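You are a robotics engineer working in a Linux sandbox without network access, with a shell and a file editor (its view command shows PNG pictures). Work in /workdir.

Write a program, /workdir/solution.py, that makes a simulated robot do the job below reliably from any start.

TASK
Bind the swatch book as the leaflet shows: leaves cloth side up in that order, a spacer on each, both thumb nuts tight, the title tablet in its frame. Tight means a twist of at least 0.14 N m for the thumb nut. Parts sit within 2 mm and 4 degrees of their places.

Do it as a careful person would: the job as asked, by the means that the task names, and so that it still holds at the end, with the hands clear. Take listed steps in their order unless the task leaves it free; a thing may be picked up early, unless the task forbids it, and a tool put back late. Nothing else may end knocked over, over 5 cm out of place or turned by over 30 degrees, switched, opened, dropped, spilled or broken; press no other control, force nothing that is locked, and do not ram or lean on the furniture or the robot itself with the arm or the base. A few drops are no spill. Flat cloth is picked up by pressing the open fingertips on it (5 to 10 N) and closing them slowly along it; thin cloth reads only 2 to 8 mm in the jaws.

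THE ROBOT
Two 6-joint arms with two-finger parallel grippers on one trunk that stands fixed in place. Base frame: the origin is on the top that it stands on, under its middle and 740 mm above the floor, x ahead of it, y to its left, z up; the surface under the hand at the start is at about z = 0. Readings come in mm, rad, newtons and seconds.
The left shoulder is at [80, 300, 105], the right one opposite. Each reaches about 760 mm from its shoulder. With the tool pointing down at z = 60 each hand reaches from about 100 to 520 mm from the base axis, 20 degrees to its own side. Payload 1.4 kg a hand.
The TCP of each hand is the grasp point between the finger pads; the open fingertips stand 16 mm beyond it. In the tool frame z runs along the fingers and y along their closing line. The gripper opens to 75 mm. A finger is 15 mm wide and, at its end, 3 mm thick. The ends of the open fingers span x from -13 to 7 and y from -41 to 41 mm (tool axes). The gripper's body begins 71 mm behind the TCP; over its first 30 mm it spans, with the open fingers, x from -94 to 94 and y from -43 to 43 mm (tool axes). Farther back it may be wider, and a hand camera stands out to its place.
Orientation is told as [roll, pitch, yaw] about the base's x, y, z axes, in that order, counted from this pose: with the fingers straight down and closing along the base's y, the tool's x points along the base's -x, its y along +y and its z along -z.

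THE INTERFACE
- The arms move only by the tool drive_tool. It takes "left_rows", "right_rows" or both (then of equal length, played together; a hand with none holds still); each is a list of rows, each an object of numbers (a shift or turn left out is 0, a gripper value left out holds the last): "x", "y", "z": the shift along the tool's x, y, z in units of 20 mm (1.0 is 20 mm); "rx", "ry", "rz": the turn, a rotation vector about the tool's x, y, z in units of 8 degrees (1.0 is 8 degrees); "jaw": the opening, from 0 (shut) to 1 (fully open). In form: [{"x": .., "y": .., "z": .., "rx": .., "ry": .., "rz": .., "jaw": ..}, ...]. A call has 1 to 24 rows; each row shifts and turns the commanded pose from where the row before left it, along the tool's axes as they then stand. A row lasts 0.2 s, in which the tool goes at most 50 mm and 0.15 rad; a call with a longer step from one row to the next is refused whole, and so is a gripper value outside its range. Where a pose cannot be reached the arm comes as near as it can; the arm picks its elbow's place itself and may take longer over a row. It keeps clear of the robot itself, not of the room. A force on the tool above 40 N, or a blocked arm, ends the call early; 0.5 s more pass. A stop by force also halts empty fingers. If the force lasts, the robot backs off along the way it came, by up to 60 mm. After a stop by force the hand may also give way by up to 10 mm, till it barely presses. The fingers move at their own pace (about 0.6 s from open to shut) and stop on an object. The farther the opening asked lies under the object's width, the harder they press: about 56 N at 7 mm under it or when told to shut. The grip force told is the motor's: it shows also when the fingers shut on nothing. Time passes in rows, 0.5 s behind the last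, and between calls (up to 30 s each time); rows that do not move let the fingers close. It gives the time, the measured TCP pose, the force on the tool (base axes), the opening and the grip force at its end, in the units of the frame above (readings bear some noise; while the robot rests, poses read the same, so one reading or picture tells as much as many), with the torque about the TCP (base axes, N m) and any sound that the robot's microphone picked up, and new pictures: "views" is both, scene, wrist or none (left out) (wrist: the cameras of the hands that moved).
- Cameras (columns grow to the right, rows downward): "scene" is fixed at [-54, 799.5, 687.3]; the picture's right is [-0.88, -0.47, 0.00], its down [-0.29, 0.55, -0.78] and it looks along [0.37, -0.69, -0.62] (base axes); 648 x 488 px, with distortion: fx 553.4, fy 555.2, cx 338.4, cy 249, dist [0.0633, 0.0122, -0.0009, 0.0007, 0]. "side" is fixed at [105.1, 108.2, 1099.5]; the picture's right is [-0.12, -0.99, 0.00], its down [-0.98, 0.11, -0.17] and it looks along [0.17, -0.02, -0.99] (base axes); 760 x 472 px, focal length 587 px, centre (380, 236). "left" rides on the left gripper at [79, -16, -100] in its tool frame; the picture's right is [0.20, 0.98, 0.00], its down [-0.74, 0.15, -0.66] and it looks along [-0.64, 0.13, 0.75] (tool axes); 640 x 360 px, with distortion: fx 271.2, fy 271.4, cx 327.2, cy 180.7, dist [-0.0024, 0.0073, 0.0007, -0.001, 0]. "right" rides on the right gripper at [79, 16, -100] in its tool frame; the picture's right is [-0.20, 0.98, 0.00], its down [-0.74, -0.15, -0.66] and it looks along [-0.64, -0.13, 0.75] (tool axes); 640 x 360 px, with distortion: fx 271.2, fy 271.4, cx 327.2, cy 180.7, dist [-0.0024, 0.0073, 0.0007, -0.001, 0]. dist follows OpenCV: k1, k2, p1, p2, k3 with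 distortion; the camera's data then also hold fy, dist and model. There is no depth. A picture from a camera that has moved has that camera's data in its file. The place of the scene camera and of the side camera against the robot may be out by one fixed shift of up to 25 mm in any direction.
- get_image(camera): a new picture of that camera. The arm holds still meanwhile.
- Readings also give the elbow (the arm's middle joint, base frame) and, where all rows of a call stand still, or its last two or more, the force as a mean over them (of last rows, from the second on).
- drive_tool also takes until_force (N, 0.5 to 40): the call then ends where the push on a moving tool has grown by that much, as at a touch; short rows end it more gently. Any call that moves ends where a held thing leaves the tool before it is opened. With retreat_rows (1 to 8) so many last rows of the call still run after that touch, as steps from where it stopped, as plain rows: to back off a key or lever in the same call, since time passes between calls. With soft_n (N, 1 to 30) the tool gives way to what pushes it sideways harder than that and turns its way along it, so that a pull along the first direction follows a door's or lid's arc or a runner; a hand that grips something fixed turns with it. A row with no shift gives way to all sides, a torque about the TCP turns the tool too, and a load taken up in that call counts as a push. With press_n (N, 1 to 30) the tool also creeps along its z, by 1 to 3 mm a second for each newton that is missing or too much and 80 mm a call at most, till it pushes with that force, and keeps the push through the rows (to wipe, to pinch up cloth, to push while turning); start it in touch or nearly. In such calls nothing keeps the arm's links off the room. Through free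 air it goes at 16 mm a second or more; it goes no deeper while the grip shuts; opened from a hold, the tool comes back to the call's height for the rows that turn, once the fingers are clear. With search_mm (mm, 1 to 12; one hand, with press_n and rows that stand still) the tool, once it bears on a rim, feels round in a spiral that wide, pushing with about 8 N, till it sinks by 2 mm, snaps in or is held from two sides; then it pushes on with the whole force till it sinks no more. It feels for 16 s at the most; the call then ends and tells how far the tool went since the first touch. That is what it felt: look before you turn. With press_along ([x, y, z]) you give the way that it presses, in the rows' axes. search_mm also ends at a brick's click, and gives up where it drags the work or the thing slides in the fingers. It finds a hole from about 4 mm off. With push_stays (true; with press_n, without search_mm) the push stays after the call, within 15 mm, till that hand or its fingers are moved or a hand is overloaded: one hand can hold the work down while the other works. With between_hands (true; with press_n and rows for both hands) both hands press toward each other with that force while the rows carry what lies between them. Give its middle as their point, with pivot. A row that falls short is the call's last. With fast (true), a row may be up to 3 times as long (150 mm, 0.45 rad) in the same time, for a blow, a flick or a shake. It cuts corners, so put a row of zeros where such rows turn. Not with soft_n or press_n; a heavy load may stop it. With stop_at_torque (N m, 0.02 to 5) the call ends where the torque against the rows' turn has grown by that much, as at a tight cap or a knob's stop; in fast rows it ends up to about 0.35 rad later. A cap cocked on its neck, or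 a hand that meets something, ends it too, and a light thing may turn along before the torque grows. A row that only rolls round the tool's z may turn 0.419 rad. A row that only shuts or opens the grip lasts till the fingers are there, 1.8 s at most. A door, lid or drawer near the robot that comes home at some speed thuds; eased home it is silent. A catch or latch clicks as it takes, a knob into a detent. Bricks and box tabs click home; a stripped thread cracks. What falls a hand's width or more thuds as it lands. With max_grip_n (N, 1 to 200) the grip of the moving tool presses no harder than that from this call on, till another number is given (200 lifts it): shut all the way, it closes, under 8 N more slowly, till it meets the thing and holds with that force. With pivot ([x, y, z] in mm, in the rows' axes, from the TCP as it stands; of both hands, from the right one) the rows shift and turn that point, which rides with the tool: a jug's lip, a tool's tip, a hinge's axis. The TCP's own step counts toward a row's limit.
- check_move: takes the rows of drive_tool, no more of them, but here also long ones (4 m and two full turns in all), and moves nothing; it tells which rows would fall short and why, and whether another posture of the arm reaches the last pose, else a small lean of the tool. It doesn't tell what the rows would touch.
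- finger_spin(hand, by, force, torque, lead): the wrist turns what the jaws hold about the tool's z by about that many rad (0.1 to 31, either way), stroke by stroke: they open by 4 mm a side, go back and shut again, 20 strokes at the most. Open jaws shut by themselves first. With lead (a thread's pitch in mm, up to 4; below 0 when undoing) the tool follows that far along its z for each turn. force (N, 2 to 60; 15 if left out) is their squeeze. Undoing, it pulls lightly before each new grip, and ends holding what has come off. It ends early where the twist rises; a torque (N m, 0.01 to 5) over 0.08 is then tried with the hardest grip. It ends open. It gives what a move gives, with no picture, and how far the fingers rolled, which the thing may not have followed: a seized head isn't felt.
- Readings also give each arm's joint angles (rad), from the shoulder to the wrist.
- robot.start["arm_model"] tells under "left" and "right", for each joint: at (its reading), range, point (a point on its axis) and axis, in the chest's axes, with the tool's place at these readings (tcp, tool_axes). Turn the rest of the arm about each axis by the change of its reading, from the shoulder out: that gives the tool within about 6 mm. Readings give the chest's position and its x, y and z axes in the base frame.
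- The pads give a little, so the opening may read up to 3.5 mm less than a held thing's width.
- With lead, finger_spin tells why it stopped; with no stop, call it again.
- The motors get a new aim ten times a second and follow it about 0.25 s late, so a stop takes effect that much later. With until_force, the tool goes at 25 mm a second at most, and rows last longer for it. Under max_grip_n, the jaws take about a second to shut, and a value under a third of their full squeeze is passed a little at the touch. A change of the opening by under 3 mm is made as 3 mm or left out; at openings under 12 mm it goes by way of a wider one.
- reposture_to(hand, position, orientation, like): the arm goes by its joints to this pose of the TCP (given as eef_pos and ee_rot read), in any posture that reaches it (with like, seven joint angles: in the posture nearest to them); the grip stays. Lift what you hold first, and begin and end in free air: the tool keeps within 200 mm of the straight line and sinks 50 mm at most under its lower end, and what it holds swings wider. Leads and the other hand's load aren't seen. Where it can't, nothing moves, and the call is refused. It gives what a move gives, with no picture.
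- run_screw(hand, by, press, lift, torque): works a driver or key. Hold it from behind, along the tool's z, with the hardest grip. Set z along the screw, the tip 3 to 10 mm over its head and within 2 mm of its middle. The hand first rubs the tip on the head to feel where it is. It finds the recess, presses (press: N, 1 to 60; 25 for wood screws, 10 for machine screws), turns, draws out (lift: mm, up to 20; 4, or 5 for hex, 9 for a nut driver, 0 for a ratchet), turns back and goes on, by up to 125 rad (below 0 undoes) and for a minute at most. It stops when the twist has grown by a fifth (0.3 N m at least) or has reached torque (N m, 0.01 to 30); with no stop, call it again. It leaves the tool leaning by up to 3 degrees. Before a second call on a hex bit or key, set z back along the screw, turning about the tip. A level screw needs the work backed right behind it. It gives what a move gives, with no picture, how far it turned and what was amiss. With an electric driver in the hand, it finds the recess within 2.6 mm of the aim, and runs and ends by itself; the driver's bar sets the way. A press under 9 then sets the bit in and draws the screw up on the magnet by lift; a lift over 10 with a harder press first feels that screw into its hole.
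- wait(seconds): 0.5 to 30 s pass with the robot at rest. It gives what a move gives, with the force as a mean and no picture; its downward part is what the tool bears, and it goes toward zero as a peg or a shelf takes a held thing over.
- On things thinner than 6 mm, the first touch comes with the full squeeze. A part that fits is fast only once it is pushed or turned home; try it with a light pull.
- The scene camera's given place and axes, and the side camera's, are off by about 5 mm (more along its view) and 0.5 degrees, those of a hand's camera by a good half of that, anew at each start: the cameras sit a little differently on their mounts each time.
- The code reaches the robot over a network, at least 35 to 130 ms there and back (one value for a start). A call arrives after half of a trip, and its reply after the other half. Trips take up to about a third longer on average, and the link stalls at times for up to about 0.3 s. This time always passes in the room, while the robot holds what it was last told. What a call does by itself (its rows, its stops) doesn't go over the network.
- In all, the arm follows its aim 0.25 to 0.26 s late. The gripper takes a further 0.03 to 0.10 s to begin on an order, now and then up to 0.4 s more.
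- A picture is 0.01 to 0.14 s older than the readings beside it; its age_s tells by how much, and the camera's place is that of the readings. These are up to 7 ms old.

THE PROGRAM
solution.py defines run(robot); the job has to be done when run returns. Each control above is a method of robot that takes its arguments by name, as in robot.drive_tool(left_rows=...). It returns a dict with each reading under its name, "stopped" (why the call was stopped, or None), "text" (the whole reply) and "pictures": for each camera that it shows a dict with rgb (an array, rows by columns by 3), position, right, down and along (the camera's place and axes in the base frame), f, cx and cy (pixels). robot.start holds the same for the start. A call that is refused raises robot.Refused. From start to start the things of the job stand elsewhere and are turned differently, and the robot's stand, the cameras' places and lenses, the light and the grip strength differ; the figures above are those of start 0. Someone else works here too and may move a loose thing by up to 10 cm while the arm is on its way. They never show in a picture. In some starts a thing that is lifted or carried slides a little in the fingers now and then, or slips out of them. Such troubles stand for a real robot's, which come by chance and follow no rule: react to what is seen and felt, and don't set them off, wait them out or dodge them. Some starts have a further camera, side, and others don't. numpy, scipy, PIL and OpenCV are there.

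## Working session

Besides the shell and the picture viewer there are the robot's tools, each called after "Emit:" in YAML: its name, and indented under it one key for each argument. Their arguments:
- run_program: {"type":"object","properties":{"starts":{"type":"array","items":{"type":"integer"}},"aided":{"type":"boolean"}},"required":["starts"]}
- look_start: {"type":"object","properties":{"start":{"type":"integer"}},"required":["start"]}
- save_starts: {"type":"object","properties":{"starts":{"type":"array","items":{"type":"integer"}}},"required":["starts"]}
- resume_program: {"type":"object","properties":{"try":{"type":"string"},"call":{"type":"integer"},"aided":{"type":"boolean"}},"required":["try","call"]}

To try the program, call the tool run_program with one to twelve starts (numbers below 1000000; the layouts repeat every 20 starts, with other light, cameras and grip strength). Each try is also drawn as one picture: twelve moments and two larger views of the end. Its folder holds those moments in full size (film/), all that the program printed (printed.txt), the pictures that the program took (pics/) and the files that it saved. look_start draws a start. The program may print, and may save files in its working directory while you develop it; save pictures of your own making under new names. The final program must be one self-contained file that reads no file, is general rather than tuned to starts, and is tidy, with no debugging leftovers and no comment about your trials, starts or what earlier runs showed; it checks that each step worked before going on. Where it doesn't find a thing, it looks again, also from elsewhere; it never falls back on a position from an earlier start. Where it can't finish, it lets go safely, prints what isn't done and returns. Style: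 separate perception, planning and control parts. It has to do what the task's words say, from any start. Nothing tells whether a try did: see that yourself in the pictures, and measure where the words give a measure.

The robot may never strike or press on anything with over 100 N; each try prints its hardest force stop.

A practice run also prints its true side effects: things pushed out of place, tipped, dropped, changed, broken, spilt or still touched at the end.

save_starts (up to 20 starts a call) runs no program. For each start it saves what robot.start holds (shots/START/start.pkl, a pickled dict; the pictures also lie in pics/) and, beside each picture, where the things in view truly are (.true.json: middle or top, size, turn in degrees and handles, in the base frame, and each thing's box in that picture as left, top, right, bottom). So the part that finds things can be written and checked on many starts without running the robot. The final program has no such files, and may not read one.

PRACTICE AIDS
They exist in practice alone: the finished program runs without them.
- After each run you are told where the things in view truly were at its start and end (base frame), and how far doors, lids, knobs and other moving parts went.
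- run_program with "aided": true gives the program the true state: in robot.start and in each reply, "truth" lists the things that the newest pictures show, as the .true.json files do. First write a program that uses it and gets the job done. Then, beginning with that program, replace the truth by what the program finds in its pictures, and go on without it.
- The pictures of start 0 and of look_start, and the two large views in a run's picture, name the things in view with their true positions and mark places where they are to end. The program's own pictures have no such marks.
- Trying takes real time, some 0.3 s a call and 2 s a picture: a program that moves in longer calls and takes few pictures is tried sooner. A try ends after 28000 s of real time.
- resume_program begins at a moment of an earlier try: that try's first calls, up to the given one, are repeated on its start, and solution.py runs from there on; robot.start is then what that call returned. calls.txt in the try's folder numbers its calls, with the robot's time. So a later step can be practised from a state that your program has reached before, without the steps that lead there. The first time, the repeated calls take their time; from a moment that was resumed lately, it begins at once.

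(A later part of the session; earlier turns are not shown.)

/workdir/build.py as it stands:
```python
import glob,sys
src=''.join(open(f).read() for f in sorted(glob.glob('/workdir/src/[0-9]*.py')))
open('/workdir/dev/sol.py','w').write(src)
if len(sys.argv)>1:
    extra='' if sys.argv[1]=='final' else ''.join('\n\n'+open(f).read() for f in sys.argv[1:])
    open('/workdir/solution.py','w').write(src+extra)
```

```bash
cd /workdir && cat dev/logproxy.py && wc -l src/*.py && cat runs/029_start101/log.txt | head -80
```

```text
import pickle as _pk, time as _time, traceback as _tb, sys as _sys
np.set_printoptions(precision=2,suppress=True,linewidth=250)
DEBUG=1
_LOG=dict(n=0,k=-1,data=[],job=None)
class Proxy:
    def __init__(s,robot,n=0): s._r=robot; s.start=robot.start; _LOG['n']=n; s.Refused=robot.Refused; _LOG['truth']=robot.start.get('truth');_LOG['t']=robot.start['t']
    def __getattr__(s,k):
        f=getattr(s._r,k)
        def call(**kw):
            _LOG['n']+=1; r=f(**kw);_LOG['t']=r.get('t',_LOG['t'])
            if r.get('stopped') and 'stop_at_torque' not in kw: print('   STOPPED',_LOG['n'],k,r['stopped'])
            if 'sound' in r.get('text',''): print('   SOUND',_LOG['n'],[l for l in r['text'].split('\n') if 'sound' in l])
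            if r.get('truth'): _LOG['truth']=r['truth']
            if k=='get_image': _LOG['k']+=1
            return r
        return call
def tw(a,b): return twist_between(a,b)*[1,1,1,57.3,57.3,57.3]
def pz(p): return np.r_[p[:3,3],Rotation.from_matrix(p[:3,:3]).as_euler('xyz',degrees=True)].round(1)
def _things():
    T=_LOG.get('truth') or []
    return T.get('things',T) if isinstance(T,dict) else T
def _world():
    for t in _things():
        if t['name']=='binding board': _LOG['by']=t['centre'][1]
    b=_LOG['job'].scene.board
    return flat(330,_LOG['by']+57,0,-90*DEG)@inverse(b.pose) if 'by' in _LOG and b else None
def truth_of(body):
    W=_world()
    if W is None: return ''
    mid=carry(W,body.centre)
    T=[t for t in _things() if body.name.split()[0] in t['name'] and 'centre' in t]
    if not T: return 'no truth'
    t=min(T,key=lambda t:length(np.array(t['centre'])-mid));return 'ERR %s yaw %.1f/%s tilt %.1f/%s'%((mid-t['centre']).round(1),heading(W@body.pose)/DEG,t['yaw'],tilt(body.pose)/DEG,t['tilt'])
def _wrap(cls,name,after):
    f=getattr(cls,name)
    def g(self,*a,**k): return after(f,self,*a,**k)
    setattr(cls,name,g)
def _note(sc,arm,pic):
    _LOG['data'].append(dict(n=_LOG['n'],k=_LOG['k'],side=arm.side,pose=pic.pose,mount=arm.mount,opening=arm.opening,bodies=[(b.name,b.pose,b.held) for b in sc.bodies],leaflet=sc.leaflet and sc.leaflet.pose))
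def _look(f,self,arm,*a,**k):
    before=arm.pose;g=arm.grip;was=[p for p in self.parts if p.found];t=_time.process_time();pic=f(self,arm,*a,**k);t=_time.process_time()-t
    fit=pic.fit;n=sum(fit.count.values());sup=sum(fit.count[b]*fit.support[b] for b in fit.count)/max(n,1)
    print('  look',_LOG['n'],arm.side[0],pz(arm.pose)[:3].round(),'innov',tw(before,arm.pose).round(1),'n%d %.2f'%(n,sup),'t%.1f'%t,'F',arm.reply.get(arm.side+'_contact_force'),*['GONE '+p.name for p in was if not p.found])
    if arm.load: print('      load %.2f'%arm.load.support,pz(arm.load.pose),'dgrip',tw(g,arm.grip).round(1),'slide %.1f'%arm.load.slide if arm.load.kind=='nut' else '',truth_of(arm.load))
    _note(self,arm,pic);return pic
_wrap(Scene,'look',_look)
def _measure(f,self,pic,body,*a,**k):
    b=body.pose;r=f(self,pic,body,*a,**k);print('      measure',body.name,'%.2f'%body.support,pz(body.pose),'d',tw(b,body.pose).round(1),truth_of(body));return r
_wrap(Scene,'measure',_measure)
def _enter(f,self,part,place):
    f(self,part,place);print('    FOUND',part.name,pz(part.pose),str(getattr(_LOG['job'].finder,'note','')).replace('np.float64',''),truth_of(part))
_wrap(Scene,'enter',_enter)
def _find(f,self,pics):
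    t=_time.process_time();h=f(self,pics);print('  find_parts',len(pics),'t%.1f'%(_time.process_time()-t),'missing',[p.name for p in self.scene.parts if not p.found],'hints',[(round(float(s),2),n,p.round().tolist()) for s,n,p in h[:5]]);return h
_wrap(Finder,'find_parts',_find)
def _book(f,self,arm):
    r=f(self,arm);print('  find_book',_LOG['n'],arm.side,r,pz(self.scene.board.pose) if r else '');return r
_wrap(Finder,'find_book',_book)
def _leaflet(f,self,pic):
    r=f(self,pic);print('  leaflet',r,np.array(self.leaflet_score),pz(self.scene.leaflet.pose) if r else '');return r
_wrap(Finder,'read_leaflet',_leaflet)
def _jaws(f,self,*a,**k):
    r=f(self,*a,**k)
    if a[0]==0 or len(a)>1: print('      jaws',_LOG['n'],self.opening,self.reply[self.side+'_grasp_force'])
    return r
_wrap(Arm,'set_jaws',_jaws)
def _home(f,self,target,*a,**k):
    n=_LOG['n'];f(self,target,*a,**k);print('      home_in',_LOG['n'],'tries',_LOG['n']-n,tw(target,self.pose))
_wrap(Arm,'home_in',_home)
def _roll(f,self,angle,*a,**k):
    j=self.joints[5];r=f(self,angle,*a,**k)
    if angle>0: print('      roll',_LOG['n'],'%.2f'%angle,'%.2f->%.2f'%(j,self.joints[5]),r,pz(self.pose)[:3],'F',self.reply[self.side+'_contact_force'],'T',self.reply[self.side+'_ft_torque'][2])
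    return r
_wrap(Arm,'roll',_roll);_wrap(Arm,'stroke',_roll)
def _twist(f,self):
    r=f(self);print('      twist %.3f'%r);return r
_wrap(Arm,'twist',_twist)
def _serr(f,self,tablet,goal):
    r=f(self,tablet,goal);print('      SEATED',_LOG['n'],r,tw(goal,tablet.pose),[(t['centre'],t['yaw'],t['tilt']) for t in _things() if 'tablet' in t['name'] or 'front' in t['name']]);return r
_wrap(Handling,'is_seated',_serr)
def _stir(f,self,*a,**k):
    print(_LOG['n'],'== nudge',a[1:]);return f(self,*a,**k)
_wrap(Handling,'nudge',_stir)
for _n in ('pick','put_down','thread','screw','seat'):
    def _step(f,self,arm,*a,_n=_n,**k):
        part=arm.load or a[0]
        print(_LOG['n'],'==',_n,arm.side,part.name,'t',_LOG['t'],pz(part.pose) if _n=='pick' else pz(a[0]),('tool '+str(pz(part.pose@inverse(a[1])))) if _n=='pick' else '');return f(self,arm,*a,**k)
    _wrap(Handling,_n,_step)
def _press(f,self,arm,top,aside,depth):
    r=f(self,arm,top,aside,depth);print('      PRESS',_LOG['n'],arm.load.name,aside,pz(r),'tool xy',(inverse(arm.holding(top))@arm.pose)[:2,3].round(1),[t['centre'] for t in _things() if arm.load.kind=='nut' and 'nut' in t['name'] and t['centre'][2]>50]);return r
_wrap(Handling,'press',_press)
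def save_state():
    job=_LOG['job'];keep=[(a.robot,a.reply) for a in job.arms],job.failures,job.finder.__dict__.pop('fits',None),job.finder.__dict__.pop('trials',None)
    for a in job.arms: a.robot=None;a.reply={k:v for k,v in a.reply.items() if k not in('pictures',)}
    job.failures=None
    _pk.dump((_LOG['n'],_LOG.get('by'),job),open('state_%04d.pkl'%_LOG['n'],'wb'))
    for a,(r,p) in zip(job.arms,keep[0]): a.robot=r;a.reply=p
    job.failures=keep[1]
    _pk.dump(_LOG['data'],open('data.pkl','wb'))
def _next(f,self,name,*a):
    save_state();print(_LOG['n'],'#### next',name,'t',_LOG['t'],'cpu %.0f'%_time.process_time());return f(self,name,*a)
_wrap(Job,'next_part',_next)
def _init(f,self,*a):
    _LOG['job']=self;f(self,*a)
_wrap(Job,'__init__',_init)
import types as _ty
_m=_sys.modules['sol']=_ty.ModuleType('sol')
for _k,_v in list(globals().items()):
    if isinstance(_v,type) and _v.__module__==__name__: _v.__module__='sol';setattr(_m,_k,_v)
def resume(robot,path):
    n,by,job=_pk.load(open(path,'rb'));robot=Proxy(robot,n);_LOG['job']=job
    if by is not None: _LOG['by']=by
    for a in job.arms: a.robot=robot
    job.failures=(Trouble,robot.Refused)
    sc=job.scene;sc.back_cover.shape=back_cover_shape();sc.fixtures[0].shape=Scene().fixtures[0].shape
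    for p,q in zip(sc.parts,Scene().parts): p.shape,p.skeleton,p.middle=q.shape,q.skeleton,q.middle
    return job
_run=run
def run(robot):
    import io,contextlib
    out=open('log.txt','w',buffering=1)
    with contextlib.redirect_stdout(out):
        try:
            if 'STATE' in globals():
                job=resume(robot,STATE);EXPERIMENT(job) if 'EXPERIMENT' in globals() else job.work()
            else: _run(Proxy(robot))
        except Exception: _tb.print_exc(file=out)
        finally: _pk.dump(_LOG['data'],open('data.pkl','wb'))
        print('END',_LOG['n'],'t',_LOG['t'],'cpu %.0f'%_time.process_time())
    L=open('log.txt').read().split('\n')
    print('\n'.join([l[:110] for l in L if l.startswith(('Trying','While','Not done','END','Traceback')) or 'Error' in l][-8:]))
   111 src/0_geometry.py
   203 src/1_shapes.py
   307 src/2_edges.py
   154 src/3a_scene.py
   258 src/3b_finder.py
   106 src/4_kinematics.py
   267 src/5_planner.py
   200 src/6_arm.py
   269 src/7_handling.py
   136 src/8_job.py
  2011 total
  find_book 7 left True [329.6  48.6   0.    0.    0.  -92.7]
  look 9 l [289. 132. 201.] innov [ 0.3  0.1  0.3 -0.  -0.1  0.1] n534 0.99 t0.2 F [-4.3, 3.6, -4.5]
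  look 11 l [203. 154. 159.] innov [ 1.   4.3 -0.3  0.6 -0.5  0.1] n470 0.92 t0.2 F [-0.7, -0.1, 0.4]
  look 13 l [203. 401. 160.] innov [ 4.9  0.2  0.3 -0.2 -0.3  0.3] n128 0.91 t0.1 F [2.7, -0.3, 1.9]
  look 15 l [398. 250. 172.] innov [0.3 1.6 1.2 0.1 0.  0.4] n122 1.00 t0.1 F [4.8, 0.1, 2.2]
  find_book 22 right True [329.6  48.6   0.    0.    0.  -92.7]
  look 24 r [ 291. -129.  201.] innov [-0.4  0.8  0.  -0.   0.1  0.1] n482 0.97 t0.2 F [-2.0, -1.0, -2.8]
  look 26 r [ 202. -150.  159.] innov [-0.4  0.7  0.2  0.1 -0.  -0.2] n485 0.92 t0.2 F [2.9, 1.8, 2.9]
  look 28 r [ 199. -403.  159.] innov [-0.5 -3.3 -0.4  0.4 -0.8  0.1] n118 0.93 t0.1 F [1.0, 1.3, -0.2]
  look 30 r [ 398. -252.  153.] innov [ 0.3 -0.4  0.7 -0.1  0.2  0.1] n123 1.00 t0.1 F [-9.1, -1.0, -5.1]
  look 33 l [426.  20. 229.] innov [-0.3  0.1  0.3 -0.1 -0.   0. ] n0 0.00 t0.0 F [-0.7, 1.4, 0.2]
  leaflet ['red', 'yellow', 'green', 'blue', 'purple'] [0.5  0.17] [539.  -10.3  11.2   0.   30.   -2.7]
    FOUND red leaf [ 335.4 -313.9   14.     0.     0.    -2.7] ([(0.87), (0.84)], 2, (0.86), 0) ERR [-0.2  0.2 -0.2] yaw 0.0/0.0 tilt 0.0/0
    FOUND yellow leaf [360.1 204.8  14.    0.    0.   -2.7] ([(0.95), (0.9), (0.9)], 4, (0.92), 0) ERR [ 0.1 -0.5 -0.2] yaw -0.0/0.0 tilt 0.0/0
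    FOUND green leaf [ 331.  -404.9   14.     0.     0.    -2.7] ([(0.97), (0.95), (0.92)], 4, (0.95), 0) ERR [-0.3 -0.8 -0.2] yaw 0.0/0.0 tilt 0.0/0
    FOUND blue leaf [368.7 385.6  14.    0.    0.   -2.7] ([(0.98), (0.91), (0.89)], 4, (0.93), 0) ERR [ 0.3  0.5 -0.2] yaw 0.0/0.0 tilt 0.0/0
    FOUND purple leaf [364.3 294.6  14.    0.    0.   -2.7] ([(0.95), (0.81)], 2, (0.88), 0) ERR [ 0.1 -0.7 -0.2] yaw -0.0/0.0 tilt 0.0/0
    FOUND front cover [ 339.7 -224.2   14.     0.     0.    -2.6] ([(0.75), (0.71)], 3, (0.73), 0) ERR [-0.1  0.2 -0.4] yaw 0.1/0.0 tilt 0.0/0
    FOUND spacer [269.2 375.   14.    0.    0.  -92.8] ([(0.88), (0.59)], 2, (0.74), 0) ERR [-0.6  0.3 -0.5] yaw -90.2/-90.0 tilt 0.0/0
    FOUND spacer [264.  265.6  14.    0.    0.  -92.8] ([(0.74), (0.65)], 2, (0.69), 0) ERR [-0.8  0.7 -0.5] yaw -90.1/-90.0 tilt 0.0/0
    FOUND spacer [ 239.  -274.    14.     0.     0.   -92.8] ([(0.79), (0.61)], 2, (0.7), 0) ERR [-0.4  0.6 -0.5] yaw -90.1/-90.0 tilt 0.0/0
    FOUND spacer [ 233.8 -384.1   14.     0.     0.   -92.7] ([(0.95), (0.61)], 2, (0.78), 0) ERR [-0.4  0.3 -0.5] yaw -90.0/-90.0 tilt 0.0/0
    FOUND tablet [456.1  65.5  14.    0.    0.  -92.4] ([(0.8), (0.78), (0.7)], 4, (0.76), 0) ERR [ 0.5 -0.2 -0.5] yaw -89.7/-90.0 tilt 0.0/0
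  find_parts 8 t19.7 missing ['spacer', 'nut', 'nut'] hints [(0.61, 'nut', [407.0, 111.0, 13.0]), (0.6, 'spacer', [262.0, 155.0, 12.0]), (0.57, 'nut', [408.0, 111.0, 13.0]), (0.54, 'nut', [401.0, 119.0, 13.0]), (0.43, 'nut', [408.0, 111.0, 13.0])]
  look 35 l [393. 140.  92.] innov [ 1.1  3.5 -1.3 -0.  -0.1  0.1] n1022 0.89 t0.5 F [6.9, -2.9, 2.4]
  look 37 l [424. 141.  88.] innov [ 0.3  0.5 -0.6  0.2  0.2  0.3] n428 0.94 t0.3 F [-0.7, 0.9, -0.9]
  look 40 l [374. 117.  88.] innov [-0.4  1.7 -0.1 -0.1 -0.3 -0.3] n703 0.84 t0.5 F [6.3, -4.2, 1.7]
    FOUND nut [407.6 110.9   6.    0.    0.    0. ] ([(0.96), (0.89)], 3, (0.95), 0) ERR [ 0. -0.  0.] yaw 2.7/116.0 tilt 0.0/0
  find_parts 11 t7.8 missing ['spacer', 'nut'] hints [(0.6, 'spacer', [262.0, 155.0, 12.0]), (0.44, 'nut', [212.0, -95.0, 13.0]), (0.43, 'nut', [213.0, -94.0, 13.0]), (0.36, 'nut', [213.0, -92.0, 13.0]), (0.34, 'spacer', [261.0, 155.0, 12.0])]
  look 42 l [259. 170. 121.] innov [ 0.6  0.2  0.8  0.  -0.1  0.2] n946 0.94 t0.5 F [2.5, 0.4, 1.7]
  look 44 l [270. 169. 120.] innov [ 0.5 -1.1 -0.4  0.  -0.2  0.2] n939 0.87 t0.5 F [-0.2, 1.5, -0.1]
  look 46 l [279. 153. 120.] innov [-0.7 -0.6 -0.2  0.1 -0.1  0.2] n695 0.94 t0.4 F [1.3, -0.6, -0.3]
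    FOUND spacer [259.6 155.3  14.    0.    0.  -92.7] ([(0.95), (0.86), (0.85)], 4, (0.89), 0) ERR [ 0.1  0.3 -0.5] yaw -90.0/-90.0 tilt 0.0/0
  find_parts 14 t7.6 missing ['nut'] hints [(0.5, 'nut', [213.0, -94.0, 13.0]), (0.46, 'nut', [213.0, -94.0, 13.0]), (0.44, 'nut', [212.0, -95.0, 13.0]), (0.43, 'nut', [213.0, -94.0, 13.0]), (0.36, 'nut', [213.0, -92.0, 13.0])]
  look 49 r [ 180. -106.   91.] innov [ 0.7 -1.6 -1.  -0.1 -0.1 -0.1] n718 0.85 t0.6 F [0.9, -0.8, 1.5]
  look 52 r [ 230. -120.   88.] innov [-0.5  0.2 -1.1 -0.3 -0.2 -0.1] n301 0.97 t0.2 F [-1.1, -2.2, -0.3]
  look 54 r [ 203. -124.   89.] innov [-0.6  0.3 -0.2 -0.1 -0.1  0.2] n688 0.80 t0.5 F [0.6, 1.2, -0.2]
    FOUND nut [213.  -93.1   6.    0.    0.    0. ] ([(0.92), (0.8), (0.75)], 4, (0.93), 0) ERR [0.1 0.1 0. ] yaw 2.7/-71.0 tilt 0.0/0
  find_parts 17 t1.6 missing [] hints []
54 #### next red leaf t 127.2 cpu 51
54 == pick right red leaf t 127.2 [ 335.4 -313.9   14.     0.     0.    -2.7] tool [ 395.4 -316.7   27.   180.     0.   177.3]
  look 58 r [ 395. -319.   68.] innov [-0.4 -2.8  0.   0.5 -0.2  0.1] n675 0.87 t0.5 F [1.1, 0.4, 1.3]
      measure red leaf 0.95 [ 335.7 -314.6   14.    -0.    -0.    -2.5] d [ 0.2 -0.7  0.  -0.  -0.   0.1] ERR [ 0.1 -0.3 -0.2] yaw 0.1/0.0 tilt 0.0/0
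  look 60 r [ 396. -317.   41.] innov [-0.1 -0.2 -0.2  0.   0.   0. ] n719 0.85 t0.6 F [-0.2, -0.4, 0.4]
      measure red leaf 0.94 [ 335.6 -314.8   14.    -0.    -0.    -2.4] d [-0.1 -0.2  0.  -0.  -0.   0.1] ERR [-0.  -0.4 -0.2] yaw 0.3/0.0 tilt 0.0/0
      jaws 62 53.2 33.8
  look 64 r [ 394. -316.   41.] innov [ 0.1  0.4 -0.1 -0.   0.   0.1] n547 0.79 t0.8 F [-0.1, -0.5, -1.0]
      load 0.98 [ 334.5 -313.7   28.9    0.2    0.8   -2.5] dgrip [-0.1  0.4 -0.3 -0.  -0.   0.2]  ERR [-0.1 -0.5 -0.2] yaw 0.1/0.0 tilt 0.8/1
64 == put_down right red leaf t 166.5 [413.7 -17.5   6.    0.    0.  -92.7] 
  look 69 r [410. -76.  44.] innov [-0.4 -1.4 -1.  -0.1 -0.1 -0.1] n567 0.91 t0.7 F [-0.3, 0.3, 0.0]
      load 0.96 [413.1 -17.   31.2   0.2  -0.5 -93. ] dgrip [ 0.1  0.   0.   0.2 -0.3  0.1]  ERR [0.2 0.5 0.5] yaw -90.3/-90.0 tilt 0.6/0
  look 74 r [411. -77.  56.] innov [-0.5  1.1 -0.2  0.1  0.   0.1] n765 0.91 t0.7 F [0.1, 1.1, -0.6]
      measure red leaf 0.89 [412.1 -17.5   6.    0.    0.  -92.5] d [-1.6 -0.  -0.   0.  -0.   0.2] ERR [-0.3 -0.1 -0.3] yaw -89.8/-90.0 tilt 0.0/0
75 #### next red leaf t 184.6 cpu 80
75 == pick left red leaf t 184.6 [412.1 -17.5   6.    0.    0.  -92.5] tool [412.7  -5.2  23.1 180.   12.   87.5]
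  look 81 l [414.  -4.  60.] innov [ 0.7  1.1 -1.9  0.4 -0.1 -0.1] n828 0.80 t0.6 F [3.3, -3.1, 1.5]
      measure red leaf 0.82 [411.9 -17.1   6.   -0.   -0.  -92.6] d [-0.2  0.4  0.  -0.   0.  -0.1] ERR [-0.7  0.3 -0.2] yaw -89.9/-90.0 tilt 0.0/0
  look 83 l [413.  -4.  35.] innov [-0.3  0.2 -0.3 -0.1 -0.1 -0. ] n714 0.77 t0.4 F [2.6, -2.5, 0.3]
      measure red leaf 0.73 [411.9 -17.3   6.   -0.   -0.  -92.6] d [ 0.  -0.2  0.  -0.   0.  -0. ] ERR [-0.6  0.1 -0.2] yaw -89.9/-90.0 tilt 0.0/0
      jaws 87 52.8 34.0
  look 89 l [412.  -4.  40.] innov [ 0.4  0.5 -0.  -0.1  0.   0.1] n607 0.81 t0.7 F [0.1, 0.6, -1.2]
      load 0.92 [411.2 -16.6  22.1  -0.2   0.3 -92.8] dgrip [-0.8 -0.3  0.3  0.   0.2  0.3]  ERR [-0.6 -0.3  0.6] yaw -90.1/-90.0 tilt 0.4/0
89 == thread left red leaf t 206.1 [329.6  48.6  10.3   0.    0.  -92.7] 
  look 92 l [329.  62.  86.] innov [-0.4  0.3  0.3 -0.1 -0.1  0.1] n603 0.79 t0.8 F [6.8, -5.8, 1.5]
      load 0.84 [328.2  48.6  67.3  -0.6   0.2 -92.8] dgrip [-0.3  0.   0.3 -0.  -0.1 -0. ]  ERR [-0.5 -0.1 -0.1] yaw -90.1/-90.0 tilt 0.6/1
  look 95 l [330.  61.  75.] innov [-0.3 -0.1  0.6 -0.1 -0.  -0. ] n608 0.78 t0.9 F [-0.8, 1.8, 0.4]
      load 0.89 [329.2  48.1  56.5   0.1  -0.1 -92.9] dgrip [-0.  -0.   0.   0.1  0.1 -0. ]  ERR [ 0.3 -0.5  0.3] yaw -90.2/-90.0 tilt 0.2/0
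Not done: _press() missing 1 required positional argument: 'depth'. Still to be fitted: red leaf, yellow leaf, green leaf, blue leaf, purple leaf, front cover, spacer, spacer, spacer, spacer, spacer, tablet, nut, nut.
Traceback (most recent call last):
  File "solution.py", line 1898, in work
    self.bind()
    ~~~~~~~~~^^
  File "solution.py", line 1909, in bind
    self.pile.append(self.mount(name, self.scene.back_cover, flat(z=height), self.handling.thread))
                     ~~~~~~~~~~^^^^^^^^^^^^^^^^^^^^^^^^^^^^^^^^^^^^^^^^^^^^^^^^^^^^^^^^^^^^^^^^^^^
  File "solution.py", line 1993, in mount
    fit(arm, goal)
    ~~~^^^^^^^^^^^
  File "solution.py", line 2049, in g
    def g(self,*a,**k): return after(f,self,*a,**k)
```

```bash
cd /workdir && sed -i 's/def _press(f,self,arm,top,aside,depth):/def _press(f,self,arm,top,aside):/; s/r=f(self,arm,top,aside,depth);/r=f(self,arm,top,aside);/' dev/logproxy.py && python build.py dev/logproxy.py && tail -n +80 runs/029_start101/log.txt | cut -c1-200; cat src/7_handling.py
```

```text
    def g(self,*a,**k): return after(f,self,*a,**k)
                               ~~~~~^^^^^^^^^^^^^^^
  File "solution.py", line 2100, in _step
    print(_LOG['n'],'==',_n,arm.side,part.name,'t',_LOG['t'],pz(part.pose) if _n=='pick' else pz(a[0]),('tool '+str(pz(part.pose@inverse(a[1])))) if _n=='pick' else '');return f(self,arm,*a,**k)
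                                                                                                                                                                                ~^^^^^^^^^^^^^^^^^
  File "solution.py", line 1762, in thread
    self.insert(arm, top, lambda place: carry(place, [(x, 0, 0) for x in POSTS])[:, 2].max() < -3)
    ~~~~~~~~~~~^^^^^^^^^^^^^^^^^^^^^^^^^^^^^^^^^^^^^^^^^^^^^^^^^^^^^^^^^^^^^^^^^^^^^^^^^^^^^^^^^^^
  File "solution.py", line 1753, in insert
    if is_on(self.press(arm, top, aside)):
             ~~~~~~~~~~^^^^^^^^^^^^^^^^^
  File "solution.py", line 2049, in g
    def g(self,*a,**k): return after(f,self,*a,**k)
                               ~~~~~^^^^^^^^^^^^^^^
TypeError: _press() missing 1 required positional argument: 'depth'
96 == put_down left red leaf t 216.1 [ 239.5   25.9    6.     0.     0.  -102.7] 
  look 100 l [243.  39.  47.] innov [-0.1  0.4 -1.1  0.1 -0.3  0.1] n537 0.90 t0.7 F [1.1, 0.2, 0.0]
      load 0.80 [ 240.4   26.5   28.3    0.8    0.1 -102.7] dgrip [ 0.   0.   0.  -0.1 -0.   0. ]  ERR [-0.  -0.3 -0.1] yaw -100.0/-100.0 tilt 0.8/1
  look 106 l [241.  42.  55.] innov [ 0.  -0.  -0.2 -0.1 -0.   0.1] n724 0.73 t0.5 F [0.6, 0.0, -1.3] GONE nut
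      measure red leaf 0.52 [ 239.9   23.5    6.     0.     0.  -102.8] d [ 0.5 -2.4  0.   0.  -0.  -0.1] ERR [-1.4 -1.4 -9.2] yaw -100.1/-100.0 tilt 0.0/5
END 108 t 232.5 cpu 86


# ======================================================================================================
# Control: handling the parts
# ======================================================================================================

GRIP_FORCE, SPIN_FORCE = 35, 22
TIGHT = 0.19  # N m beyond the twist of a nut that runs free
WRIST_SWING = 1.97
PUSH = 7.0  # the soft arm aims this far below the posts' top, which takes a few newtons
HOVER = 5.2  # the tablet is let go this high over the frame's floor
AIMS = ((0, 0), (0.9, 0), (-0.9, 0), (0, 0.8), (0, -0.8), (1.9, 0), (-1.9, 0))  # tried in turn, in the tool's axes

# Slacks
PLAY = ((0.7, 0.7, 0.3), (0.1, 0.1, 0.4))
ON_POSTS = ((0.5, 0.5, 1.5), (1.0, 1.0, 0.7))
IN_FRAME = ((1.5, 1.5, 1.5), (4.0, 2.0, 2.0))


class Handling:
    """Steps that move parts. Each checks its outcome and raises Trouble where that is wrong."""

    def __init__(self, scene, planner, arms):
        self.scene, self.planner, self.arms = scene, planner, arms

    def rise(self, arm):
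        target = arm.lifted(arm.pose, TRAVEL_HEIGHT)
        if not arm.reaches(target, -0.1):
            arm.swing(arm.raised(arm.joints, TRAVEL_HEIGHT), 0)
        elif target[2, 3] > arm.pose[2, 3] + 3:
            arm.move(target)

    def park(self, arm):
        side = np.sign(arm.foot[1])
        rest = tool_pose((arm.foot[0] + 200, arm.foot[1] + side * 60, 150), side * 0.3)
        if length(arm.pose[:3, 3] - rest[:3, 3]) > 40:
            self.rise(arm)
            arm.swing(arm.joints_for(rest), TRAVEL_HEIGHT)

    def travel(self, arm, target):
        """Goes over all that stands on the board to above a pose, the other arm out of the way."""
        for other in self.arms:
            if other is not arm:
                self.park(other)
        self.rise(arm)
        over = arm.lifted(target, TRAVEL_HEIGHT)
        goal = arm.raised(arm.joints_for(over if arm.reaches(over, -0.15) else target), TRAVEL_HEIGHT)
        for _ in range(2):
            if not arm.swing(goal, TRAVEL_HEIGHT):
                break
            if arm.miss(arm.calibration.tool(goal)) < 25:
                return
        raise Trouble(f"the {arm.side} arm did not get to {target[:3, 3].round()}")

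    def go_to_view(self, arm, tool):
        self.travel(arm, tool)
        if arm.opening < FULL_OPENING - 4:
            arm.set_jaws(FULL_OPENING)

    def view(self, arm, tool):
        self.go_to_view(arm, tool)
        return self.scene.look(arm)

    def confirm(self, arm, part, slack=NEAR, within=4.0):
        """Looks at a part and measures it; it has to be about where it was thought to be."""
        expected, picture = part.position, self.scene.look(arm)
        slacks = [slack] if part.kind == "nut" else [slack, ASKEW]
        if not any(self.scene.measure([picture], part, slack) for slack in slacks) or length(part.position - expected) > within:
            raise Lost(part, "is not where it was")
        part.found, part.gone = True, False
        return picture

    def check_load(self, arm):
        picture, load = self.scene.look(arm), arm.load
        if load.slide > SLID if load.kind == "nut" else load.support <= SEEN:
            raise Trouble(f"the {load.name} has slid in the fingers")
        return picture

    def pick(self, arm, part, grip):
        def over(height):
            return shifted(part.pose @ inverse(grip), UP * height)

        self.travel(arm, over(40))
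        arm.set_jaws(part.width + JAW_ROOM)
        arm.move(over(40))
        self.confirm(arm, part)
        arm.settle(over(14), 1.5)
        self.confirm(arm, part)
        arm.settle(over(14), 1.5)
        arm.move(over(0), 8)
        arm.settle(over(0), 0.6, 2)
        arm.set_jaws(0, GRIP_FORCE)
        if not part.width - 4 < arm.opening < part.width + 2:
            arm.set_jaws(part.width + JAW_ROOM)
            raise Lost(part, "was not between the jaws")
        arm.hold(part)
        arm.shift(UP * 20, 10)
        self.check_load(arm)

    def let_go(self, arm, place):
        """Opens the jaws over the place where the load comes to lie, and withdraws."""
        part = arm.forget_load()
        part.pose = place
        arm.set_jaws(part.width + JAW_ROOM)
        arm.shift(UP * 40)
        return part

    def put_down(self, arm, spot):
        def over(height):
            return arm.holding(self.planner.release_place(arm.load, spot, arm.grip), height)

        self.travel(arm, over(20))
        arm.move(over(20))
        self.scene.look(arm)
        arm.move(over(5), 10)
        arm.settle(over(0.5), 1.0, 2)
        if arm.miss(over(0.5)) > 10:
            raise Trouble(f"the {arm.load.name} did not get down to its spot")
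        part = self.let_go(arm, spot)
        if tilt(spot) > 2 * DEG or part.kind == "nut":  # it may tip or roll
            part.lose()
        else:
            self.confirm(arm, part)

    def approach(self, arm, place):
        """Brings the load to just over a place, and gives a picture from there."""
        self.travel(arm, arm.holding(place))
        self.check_load(arm)
        arm.move(arm.holding(place, 9))
        arm.settle(arm.holding(place, 4), 1.2, 2)
        return self.check_load(arm)

    def posts_top(self, goal):
        return shifted(goal, UP * (self.scene.back_cover.position[2] + POST_TOP - goal[2, 3]))

    def press(self, arm, top, aside):
        """Aims the load from just over the posts' top and pushes it down lightly; gives the pose that it gets to,
        counted from the top."""
        arm.home_in(arm.holding(top, 2.5) @ flat(*aside))
        arm.shift(-UP * (arm.load.position[2] - top[2, 3] + PUSH), 2.5)
        self.check_load(arm)
        return inverse(top) @ arm.load.pose

    def insert(self, arm, top, is_on):
        """Presses the load over the posts, and tries again a little aside till is_on holds for its pose."""
        for aside in AIMS:
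            if is_on(self.press(arm, top, aside)):
                return
            arm.shift(UP * 8, 5)
        raise Trouble(f"the {arm.load.name} did not go on")

    def thread(self, arm, goal):
        """Slips the held part over the posts, down to its goal."""
        part, base, top = arm.load, self.scene.back_cover, self.posts_top(goal)
        self.approach(arm, top)
        self.insert(arm, top, lambda place: carry(place, [(x, 0, 0) for x in POSTS])[:, 2].max() < -3)
        arm.move(arm.holding(self.planner.release_place(part, goal, arm.grip), 0.5), 8)
        self.let_go(arm, goal)
        picture = self.confirm(arm, part, ON_POSTS)
        if part.position[2] - goal[2, 3] > 1.8:
            raise Trouble(f"the {part.name} hangs on the posts")
        part.pose = flat(*part.position[:2], goal[2, 3], heading(part.pose))
        self.scene.measure([picture], base, base.slack)

    def gauge(self, arm, top):
        """Feels how far the held nut is from the camera, by setting its rim on the post's top."""
        excess = self.press(arm, top, (-4.5, 0))[2, 3]
        sight = carry(arm.grip, arm.load.middle) - arm.mount[:3, 3]
        arm.grip = shifted(arm.grip, sight * excess / sight[2])
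        arm.shift(UP * 8, 5)
        if abs(excess) > 4:
            raise Trouble("the nut did not meet its post")

    def screw(self, arm, goal):
        """Sets the held nut on its post and turns it tight."""
        top = self.posts_top(goal)
        self.approach(arm, top)
        self.gauge(arm, top)
        self.insert(arm, top, lambda place: place[2, 3] < -0.6)
        nut = arm.forget_load()
        nut.pose, nut.fitted = goal, True
        try:
            arm.stroke(1.0)  # only far enough to catch the thread, as the grip may be off centre
            self.regrip(arm, nut)
            self.tighten(arm, nut)
        finally:
            arm.set_jaws(nut.width + JAW_ROOM)
            arm.shift(UP * 40)

    def tighten(self, arm, nut):
        """Runs down the nut that the jaws hold, stroke by stroke, and then pulls it tight."""
        idle, turned = [], 0.0
        for _ in range(24):
            start = arm.joints[5]
            ran_free = arm.stroke(1.07 * (start + WRIST_SWING))
            turned += start - arm.joints[5]
            if ran_free and len(idle) < 5:
                idle.append(arm.twist())
            if ran_free or arm.joints[5] < -0.7:
                self.regrip(arm, nut)
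            if not ran_free and idle and turned > 5.5 * np.pi and self.pull_tight(arm, np.median(idle)):
                return
        raise Trouble("a nut does not get tight")

    def regrip(self, arm, nut):
        """Lets go of a nut on its post, turns the wrist back and takes the nut again."""
        arm.set_jaws(nut.width + 8)
        arm.roll(1.07 * (arm.joints[5] - WRIST_SWING))
        arm.settle(tool_at_tips(nut.position + UP * 5, tool_yaw(arm.pose), 0), 1.3, 2)
        arm.set_jaws(0, SPIN_FORCE)
        if arm.opening < nut.width - 4:
            nut.fitted = False
            raise Lost(nut, "has come off its post")

    def pull_tight(self, arm, idle):
        """Turns on in small steps with the hardest grip; tells whether the twist rose far enough."""
        arm.set_jaws(0)
        start, lacking = arm.joints[5], TIGHT
        while lacking > 0 and arm.joints[5] > max(start - 1.2, -WRIST_SWING):
            if not arm.roll(np.clip(lacking, 0.04, 0.12), 0.06):
                break
            lacking = TIGHT - (arm.twist() - idle)
        return lacking <= 0

    def seat(self, arm, goal, cover):
        """Lets the held tablet sink into its frame from just above the rim, and nudges it in if it catches there."""
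        offset = inverse(cover.pose) @ goal
        self.scene.measure([self.approach(arm, shifted(goal, UP * (FRAME_RIM - FRAME_FLOOR)))], cover, PLAY)
        arm.home_in(arm.holding(cover.pose @ offset, HOVER))
        self.scene.measure([self.check_load(arm)], cover, PLAY)
        goal = cover.pose @ offset
        arm.home_in(arm.holding(goal, HOVER), (0.35, 0.35, 1.3))
        tablet = self.let_go(arm, goal)
        for _ in range(4):
            if self.is_seated(tablet, goal):
                return
            self.nudge(goal, np.pi / 2, TABLET[0])
            self.nudge(goal, 0, TABLET[1])
        if not self.is_seated(tablet, goal):
            raise Lost(tablet, "is not seated in its frame")

    def is_seated(self, tablet, goal):
        """Looks from several sides whether the tablet lies in its frame or on the rim."""
        tablet.found = False  # so that it doesn't mislead the cameras
        pictures = [self.view(*view) for view in self.planner.views_of(tablet.centre, 100)]
        tablet.pose, tablet.found = goal, True
        if not self.scene.measure(pictures, tablet, IN_FRAME) or length((tablet.position - goal[:3, 3])[:2]) > 4:
            raise Lost(tablet, "is not at its frame")
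        return lies_at(tablet, goal)

    def nudge(self, goal, yaw, width):
        """Straddles the tablet with the fingertips just over its seated top, and narrows the jaws gently. That pushes
        an edge off the rim, and passes over a tablet that has dropped in."""
        arm, tool = self.planner.straddle(goal, yaw)
        self.travel(arm, tool)
        arm.set_jaws(width + JAW_ROOM)
        for height in (30, 8):
            arm.settle(shifted(tool, UP * height), 1.0, 3)
            self.scene.look(arm)
        arm.home_in(tool, (3.0, 0.4, 0.7))
        arm.set_jaws(width - 3, 6)
        arm.set_jaws(width + JAW_ROOM)
        arm.shift(UP * 30)

    def clear(self, arm):
        """Lifts the hand, and lays what it still holds on a free spot."""
        self.rise(arm)
        if arm.load:
            self.put_down(arm, self.planner.refuge(arm))
```

```bash
cd /workdir && cat src/8_job.py src/6_arm.py
```

```text
# ======================================================================================================
# The job
# ======================================================================================================

CARRIES = 14  # for one part, those that fail included


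class Job:
    def __init__(self, robot):
        self.arms = [Arm(robot, "left"), Arm(robot, "right")]
        self.scene = Scene()
        self.finder, self.planner = Finder(self.scene), Planner(self.scene, self.arms)
        self.handling = Handling(self.scene, self.planner, self.arms)
        self.failures = (Trouble, robot.Refused)
        self.order, self.pile = None, []

    def work(self):
        try:
            if not self.order:
                self.survey()
            self.bind()
        except Exception as failure:  # whatever it is, the hands have to come clear
            loose = [part.name for part in self.scene.parts if not part.fitted]
            print(f"Not done: {failure}. Still to be fitted: {', '.join(loose) or 'nothing'}.")
            if 'DEBUG' in globals(): __import__('traceback').print_exc(file=__import__('sys').stdout)
        self.finish()

    def bind(self):
        names = [name for cloth in self.order for name in (f"{cloth} leaf", "spacer")] + ["front cover"]
        for name in names[len(self.pile):]:
            height = BACK_COVER_TOP + sum(part.thickness for part in self.pile)
            self.pile.append(self.mount(name, self.scene.back_cover, flat(z=height), self.handling.thread))
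        top = self.pile[-1]
        for post in POSTS[sum(part.fitted for part in self.scene.parts if part.kind == "nut"):]:
            height = BACK_COVER_TOP + sum(part.thickness for part in self.pile)
            self.mount("nut", self.scene.back_cover, flat(post, 0, height), self.handling.screw)
        self.mount("tablet", top, flat(FRAME_MIDDLE, 0, FRAME_FLOOR), functools.partial(self.handling.seat, cover=top))

    def survey(self):
        """Finds the board with both arms, reads the leaflet and finds the parts."""
        pictures = []
        for arm in self.arms:
            arm.calibrate_mount()
            for tool in self.planner.table_views(arm, FIRST_VIEWS + FURTHER_VIEWS):
                self.handling.go_to_view(arm, tool)
                if self.finder.find_book(arm):
                    break
            else:
                raise Trouble(f"the {arm.side} hand's camera does not find the back cover")
            pictures += [self.handling.view(arm, tool) for tool in self.planner.table_views(arm, FIRST_VIEWS)]
        for view in self.planner.leaflet_views():
            self.order = self.finder.read_leaflet(self.handling.view(*view))
            if self.order:
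                return self.search(lambda: all(part.found for part in self.scene.parts), pictures)
        raise Trouble("the leaflet can't be read")

    def search(self, is_done, pictures=()):
        """Looks for missing parts till is_done holds or no view is left: first where they were last seen, then
        closely where a picture hints at one, then all over the table."""
        pictures, visited = list(pictures), []
        general = [(arm, tool) for arm in self.arms
                   for tool in self.planner.table_views(arm, FURTHER_VIEWS if pictures else FIRST_VIEWS + FURTHER_VIEWS)]
        for part in self.scene.parts:
            if part.gone:
                views = self.planner.close_views(part.name, part.centre * (1, 1, 0))
                near = [self.handling.view(*view) for view in views]
                self.finder.find_again(near, part)
                pictures, part.gone = pictures + near, False
        while True:
            hints = self.finder.find_parts(pictures)
            if is_done():
                return
            hints = [(name, point) for score, name, point in hints if score > (0.25 if general else 0.1)
                     and all(length(point - other) > 30 for other in visited)]
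            if hints and len(visited) < 12:
                visited.append(hints[0][1])
                views = self.planner.close_views(*hints[0])
            elif general:
                views = [general.pop(0)]
            else:
                return
            pictures += [self.handling.view(*view) for view in views]

    def next_part(self, name, last):
        """The loose part of a name to go on with: the last one, or else the one nearest to the mounting arm. Parts that
        have gone are looked for first."""
        def loose():
            return [part for part in self.scene.parts if part.name == name and part.found and not part.fitted]

        gone = [part for part in self.scene.parts if part.gone]
        if gone or not loose():
            self.search(lambda: loose() and all(part.found for part in gone))
        if not loose():
            self.search(loose)
        if not loose():
            raise LookupError(f"no {name} is to be seen")
        return min(loose(), key=lambda part: (part is not last, length(part.centre - self.arms[0].foot)))

    def mount(self, name, base, offset, fit):
        """Brings a part of a name to its place on a base, and has it fitted there."""
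        part = None
        for _ in range(CARRIES):
            try:
                for arm in self.arms:
                    self.handling.clear(arm)
                part, goal = self.next_part(name, part), base.pose @ offset
                if part.kind == "nut" or not lies_at(part, goal):
                    arm, grip, spot = self.planner.next_carry(part, goal)
                    self.handling.pick(arm, part, grip)
                    if spot is not None:
                        self.handling.put_down(arm, spot)
                        continue
                    goal = self.planner.goal_for(part, goal, arm.grip, margin=0.0)
                    if goal is None:
                        raise Trouble(f"the {name} sits askew in the fingers")
                    fit(arm, goal)
                part.fitted = True
                return part
            except self.failures as failure:
                if part and part.fitted:
                    raise
                print(f"Trying again: {failure}.")
        raise Trouble(f"the {name} could not be fitted")

    def finish(self):
        for step, arm in itertools.product((self.handling.clear, self.handling.park), self.arms):
            try:
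                step(arm)
            except self.failures as failure:
                print(f"The {arm.side} hand did not come clear: {failure}.")


def run(robot):
    Job(robot).work()


# ======================================================================================================
# Control: one arm
# ======================================================================================================

STILL = {"x": 0.0}


def camera_pose(data):
    axes = np.stack([data["right"], data["down"], data["along"]], axis=1)
    return pose(Rotation.from_matrix(axes).as_matrix(), data["position"])


def row_between(start, end):
    step = inverse(start) @ end
    values = np.r_[step[:3, 3] / 20, turn_vector(step[:3, :3]) / (8 * DEG)]
    return dict(zip(("x", "y", "z", "rx", "ry", "rz"), values.tolist()))


def rows_along(poses, pace):
    """Rows through these poses, each at most pace mm long."""
    rows = []
    for start, end in zip(poses, poses[1:]):
        twist = twist_between(start, end)
        count = int(max(length(twist[:3]) / pace, length(twist[3:]) / min(0.13, pace / 100))) + 1
        steps = [nudged(start, twist * k / count) for k in range(count + 1)]
        rows += [row_between(a, b) for a, b in zip(steps, steps[1:])]
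    return rows


def roll_rows(angle, pace):
    count = int(abs(angle) / pace) + 1
    return [{"rz": float(angle / count / (8 * DEG))}] * count


class Arm:
    """An arm with its gripper and camera. Its poses are true ones, as far as the calibration knows."""

    def __init__(self, robot, side):
        self.robot, self.side = robot, side
        self.chain = Chain(robot.start["arm_model"][side], np.array(robot.start["chest position"]))
        self.calibration = Calibration(self.chain)
        self.load, self.grip = None, None  # the held body and its pose in the tool's frame
        self.bite = 0.0  # the opening at which the jaws took it
        self.note(robot.start)
        self.mount = self.told_mount = inverse(self.read_pose) @ camera_pose(robot.start["pictures"][side])

    def note(self, reply):
        """Takes in the readings of a reply."""
        reading = {key[len(self.side) + 1:]: value for key, value in reply.items() if key.startswith(self.side)}
        self.reply = reply
        self.opening, self.joints = reading["gripper_width"], np.array(reading["joint angles"])[JOINTS]
        self.note_pose(pose(Rotation.from_euler("xyz", reading["ee_rot"]).as_matrix() @ FINGERS_DOWN, reading["eef_pos"]))

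    def note_pose(self, read_pose):
        joints = self.chain.solve(read_pose, self.joints)
        self.read_pose, self.joints = read_pose, self.joints if joints is None else joints
        if self.load:
            self.load.pose = self.pose @ self.grip

    @property
    def pose(self):
        return self.calibration.tool(self.joints)

    @property
    def foot(self):
        return self.chain.points[0] + self.calibration.state[6:9]

    def bearing(self, point):
        return np.arctan2(*(point - self.foot)[1::-1])

    def reaches(self, target, margin=0.06):
        joints = self.calibration.joints_for(target)
        return joints is not None and self.chain.margin(joints) > margin

    def joints_for(self, target):
        """Joint angles for a pose, or for one close to it if it lies just beyond a joint's limit."""
        joints = self.calibration.joints_for(target)
        if joints is None or self.chain.margin(joints) < -0.15:
            raise Trouble(f"the {self.side} arm does not reach {target[:3, 3].round()}")
        return np.clip(joints, *(self.chain.limits + (0.01, -0.01)).T)

    def miss(self, target):
        """How far the tool is from a pose: the larger of mm and degrees."""
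        error = twist_between(self.pose, target)
        return max(length(error[:3]), length(error[3:]) / DEG)

    def drive(self, rows, **options):
        """Plays rows; tells whether they ran to their end."""
        for first in range(0, len(rows), 24):
            self.note(self.robot.drive_tool(**{self.side + "_rows": rows[first:first + 24]}, **options))
            if self.load and self.opening < self.bite - 6:
                raise Lost(self.forget_load(), "slipped out of the fingers")
            if self.reply["stopped"]:
                return False
        return True

    def follow(self, targets, pace):
        """Goes straight from pose to pose."""
        goals = [self.chain.forward(self.joints_for(target))[0] for target in targets]
        return self.drive(rows_along([self.read_pose] + goals, pace) + [STILL])

    def move(self, target, pace=25.0):
        return self.follow([target], pace)

    def lowest(self, tool):
        """The least height of fingertips and load at a pose."""
        points = [(x, y, FINGERTIP) for x in (-13, 7) for y in (-41, 41)]
        points = np.vstack([points, carry(self.grip, self.load.skeleton)]) if self.load else points
        return carry(tool, points)[:, 2].min()

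    def lifted(self, tool, height):
        """A pose, raised till fingertips and load are above a height."""
        return shifted(tool, UP * max(0.0, height - self.lowest(tool)))

    def raised(self, joints, height):
        """Joint angles with the shoulder turned up till fingertips and load are above a height."""
        joints = joints.copy()
        while self.lowest(self.calibration.tool(joints)) < height - 2 and joints[1] > self.chain.limits[1, 0] + 0.02:
            joints[1] -= 0.01
        return joints

    def swing(self, goal, height):
        """Goes to joint angles by turning all joints evenly, above a height."""
        count = int(np.abs(goal - self.joints).max() / 0.07) + 1
        path = [self.chain.forward(self.raised(joints, height))[0] for joints in np.linspace(self.joints, goal, count + 1)[1:]]
        return self.drive(rows_along([self.read_pose] + path, 45.0))

    def settle(self, target, tolerance=1.0, tries=4):
        """Moves to a pose and corrects what the soft joints leave over."""
        for _ in range(tries):
            error = twist_between(self.pose, target)
            if max(length(error[:2]), abs(error[2]) / 2, length(error[3:]) / DEG) < tolerance:
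                break
            self.move(target)

    def home_in(self, target, tolerances=np.inf):
        """Corrects the aim by ever smaller shares of what is left, as each stop scatters a little, and goes on till
        one of them falls within tolerances along the tool's axes."""
        for count, share in enumerate([1.0, 0.7, 0.5] + [0.4] * 24):
            if count > 3 and np.all(np.abs(carry(inverse(target), self.pose[:3, 3])) < tolerances):
                break
            self.move(nudged(self.pose, share * twist_between(self.pose, target)), 8)

    def shift(self, vector, pace=15.0):
        """Shifts the command, whether or not the hand can follow."""
        return self.move(shifted(self.pose, vector), pace)

    def set_jaws(self, opening, force=200):
        self.drive([{"jaw": float(np.clip(opening / FULL_OPENING, 0, 1))}], max_grip_n=force)

    def roll(self, angle, pace=0.4):
        """Turns the wrist alone, clockwise as seen from behind the fingers."""
        return self.drive(roll_rows(angle, pace))

    def stroke(self, angle):
        """Rolls while bearing down a little, so as not to lift the work; tells whether it ran free."""
        return self.drive([{"z": 0.15}] + roll_rows(angle, 0.4), stop_at_torque=0.12)

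    def twist(self):
        """The steady torque against a clockwise turn of fingers that point down, the wrist's friction included."""
        self.drive([STILL] * 6)
        readings = [self.reply[self.side + "_ft_torque"][2]]
        for _ in range(2):
            self.drive([STILL] * 3)
            readings.append(self.reply[self.side + "_ft_torque"][2])
        return np.mean(readings)

    def hold(self, part):
        self.load, self.grip, self.bite = part, inverse(self.pose) @ part.pose, self.opening
        self.grip = shifted(self.grip, (0, -carry(self.grip, part.middle)[1], 0))  # the jaws centre it
        part.held = True

    def holding(self, place, height=0.0):
        """The pose at which the tool holds its load at a height over a place."""
        return shifted(place, UP * height) @ inverse(self.grip)

    def forget_load(self):
        part, self.load = self.load, None
        part.held = False
        return part

    def snapshot(self):
        data = self.robot.get_image(camera=self.side)["pictures"][self.side]
        self.note_pose(camera_pose(data) @ inverse(self.told_mount))
        return data

    def calibrate_mount(self):
        """Finds how the camera sits from the fingers that it sees."""
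        covariance = np.diag(np.r_[[3.5] * 3, [0.3 * DEG] * 3] ** 2)
        for opening in (30, FULL_OPENING):
            self.set_jaws(opening)
            picture = Picture(self.snapshot(), self.mount)
            picture.covered[int(picture.centre[1] + 0.33 * picture.focal[1]):] = 1
            hand = Body("hand", hand_shape(self.opening), np.eye(4))
            fit = Fit([picture], covariance, [hand])
            fit.search_camera([hand])
            fit.refine()
            self.mount, covariance = picture.pose, fit.covariance + 0.01 * covariance
```

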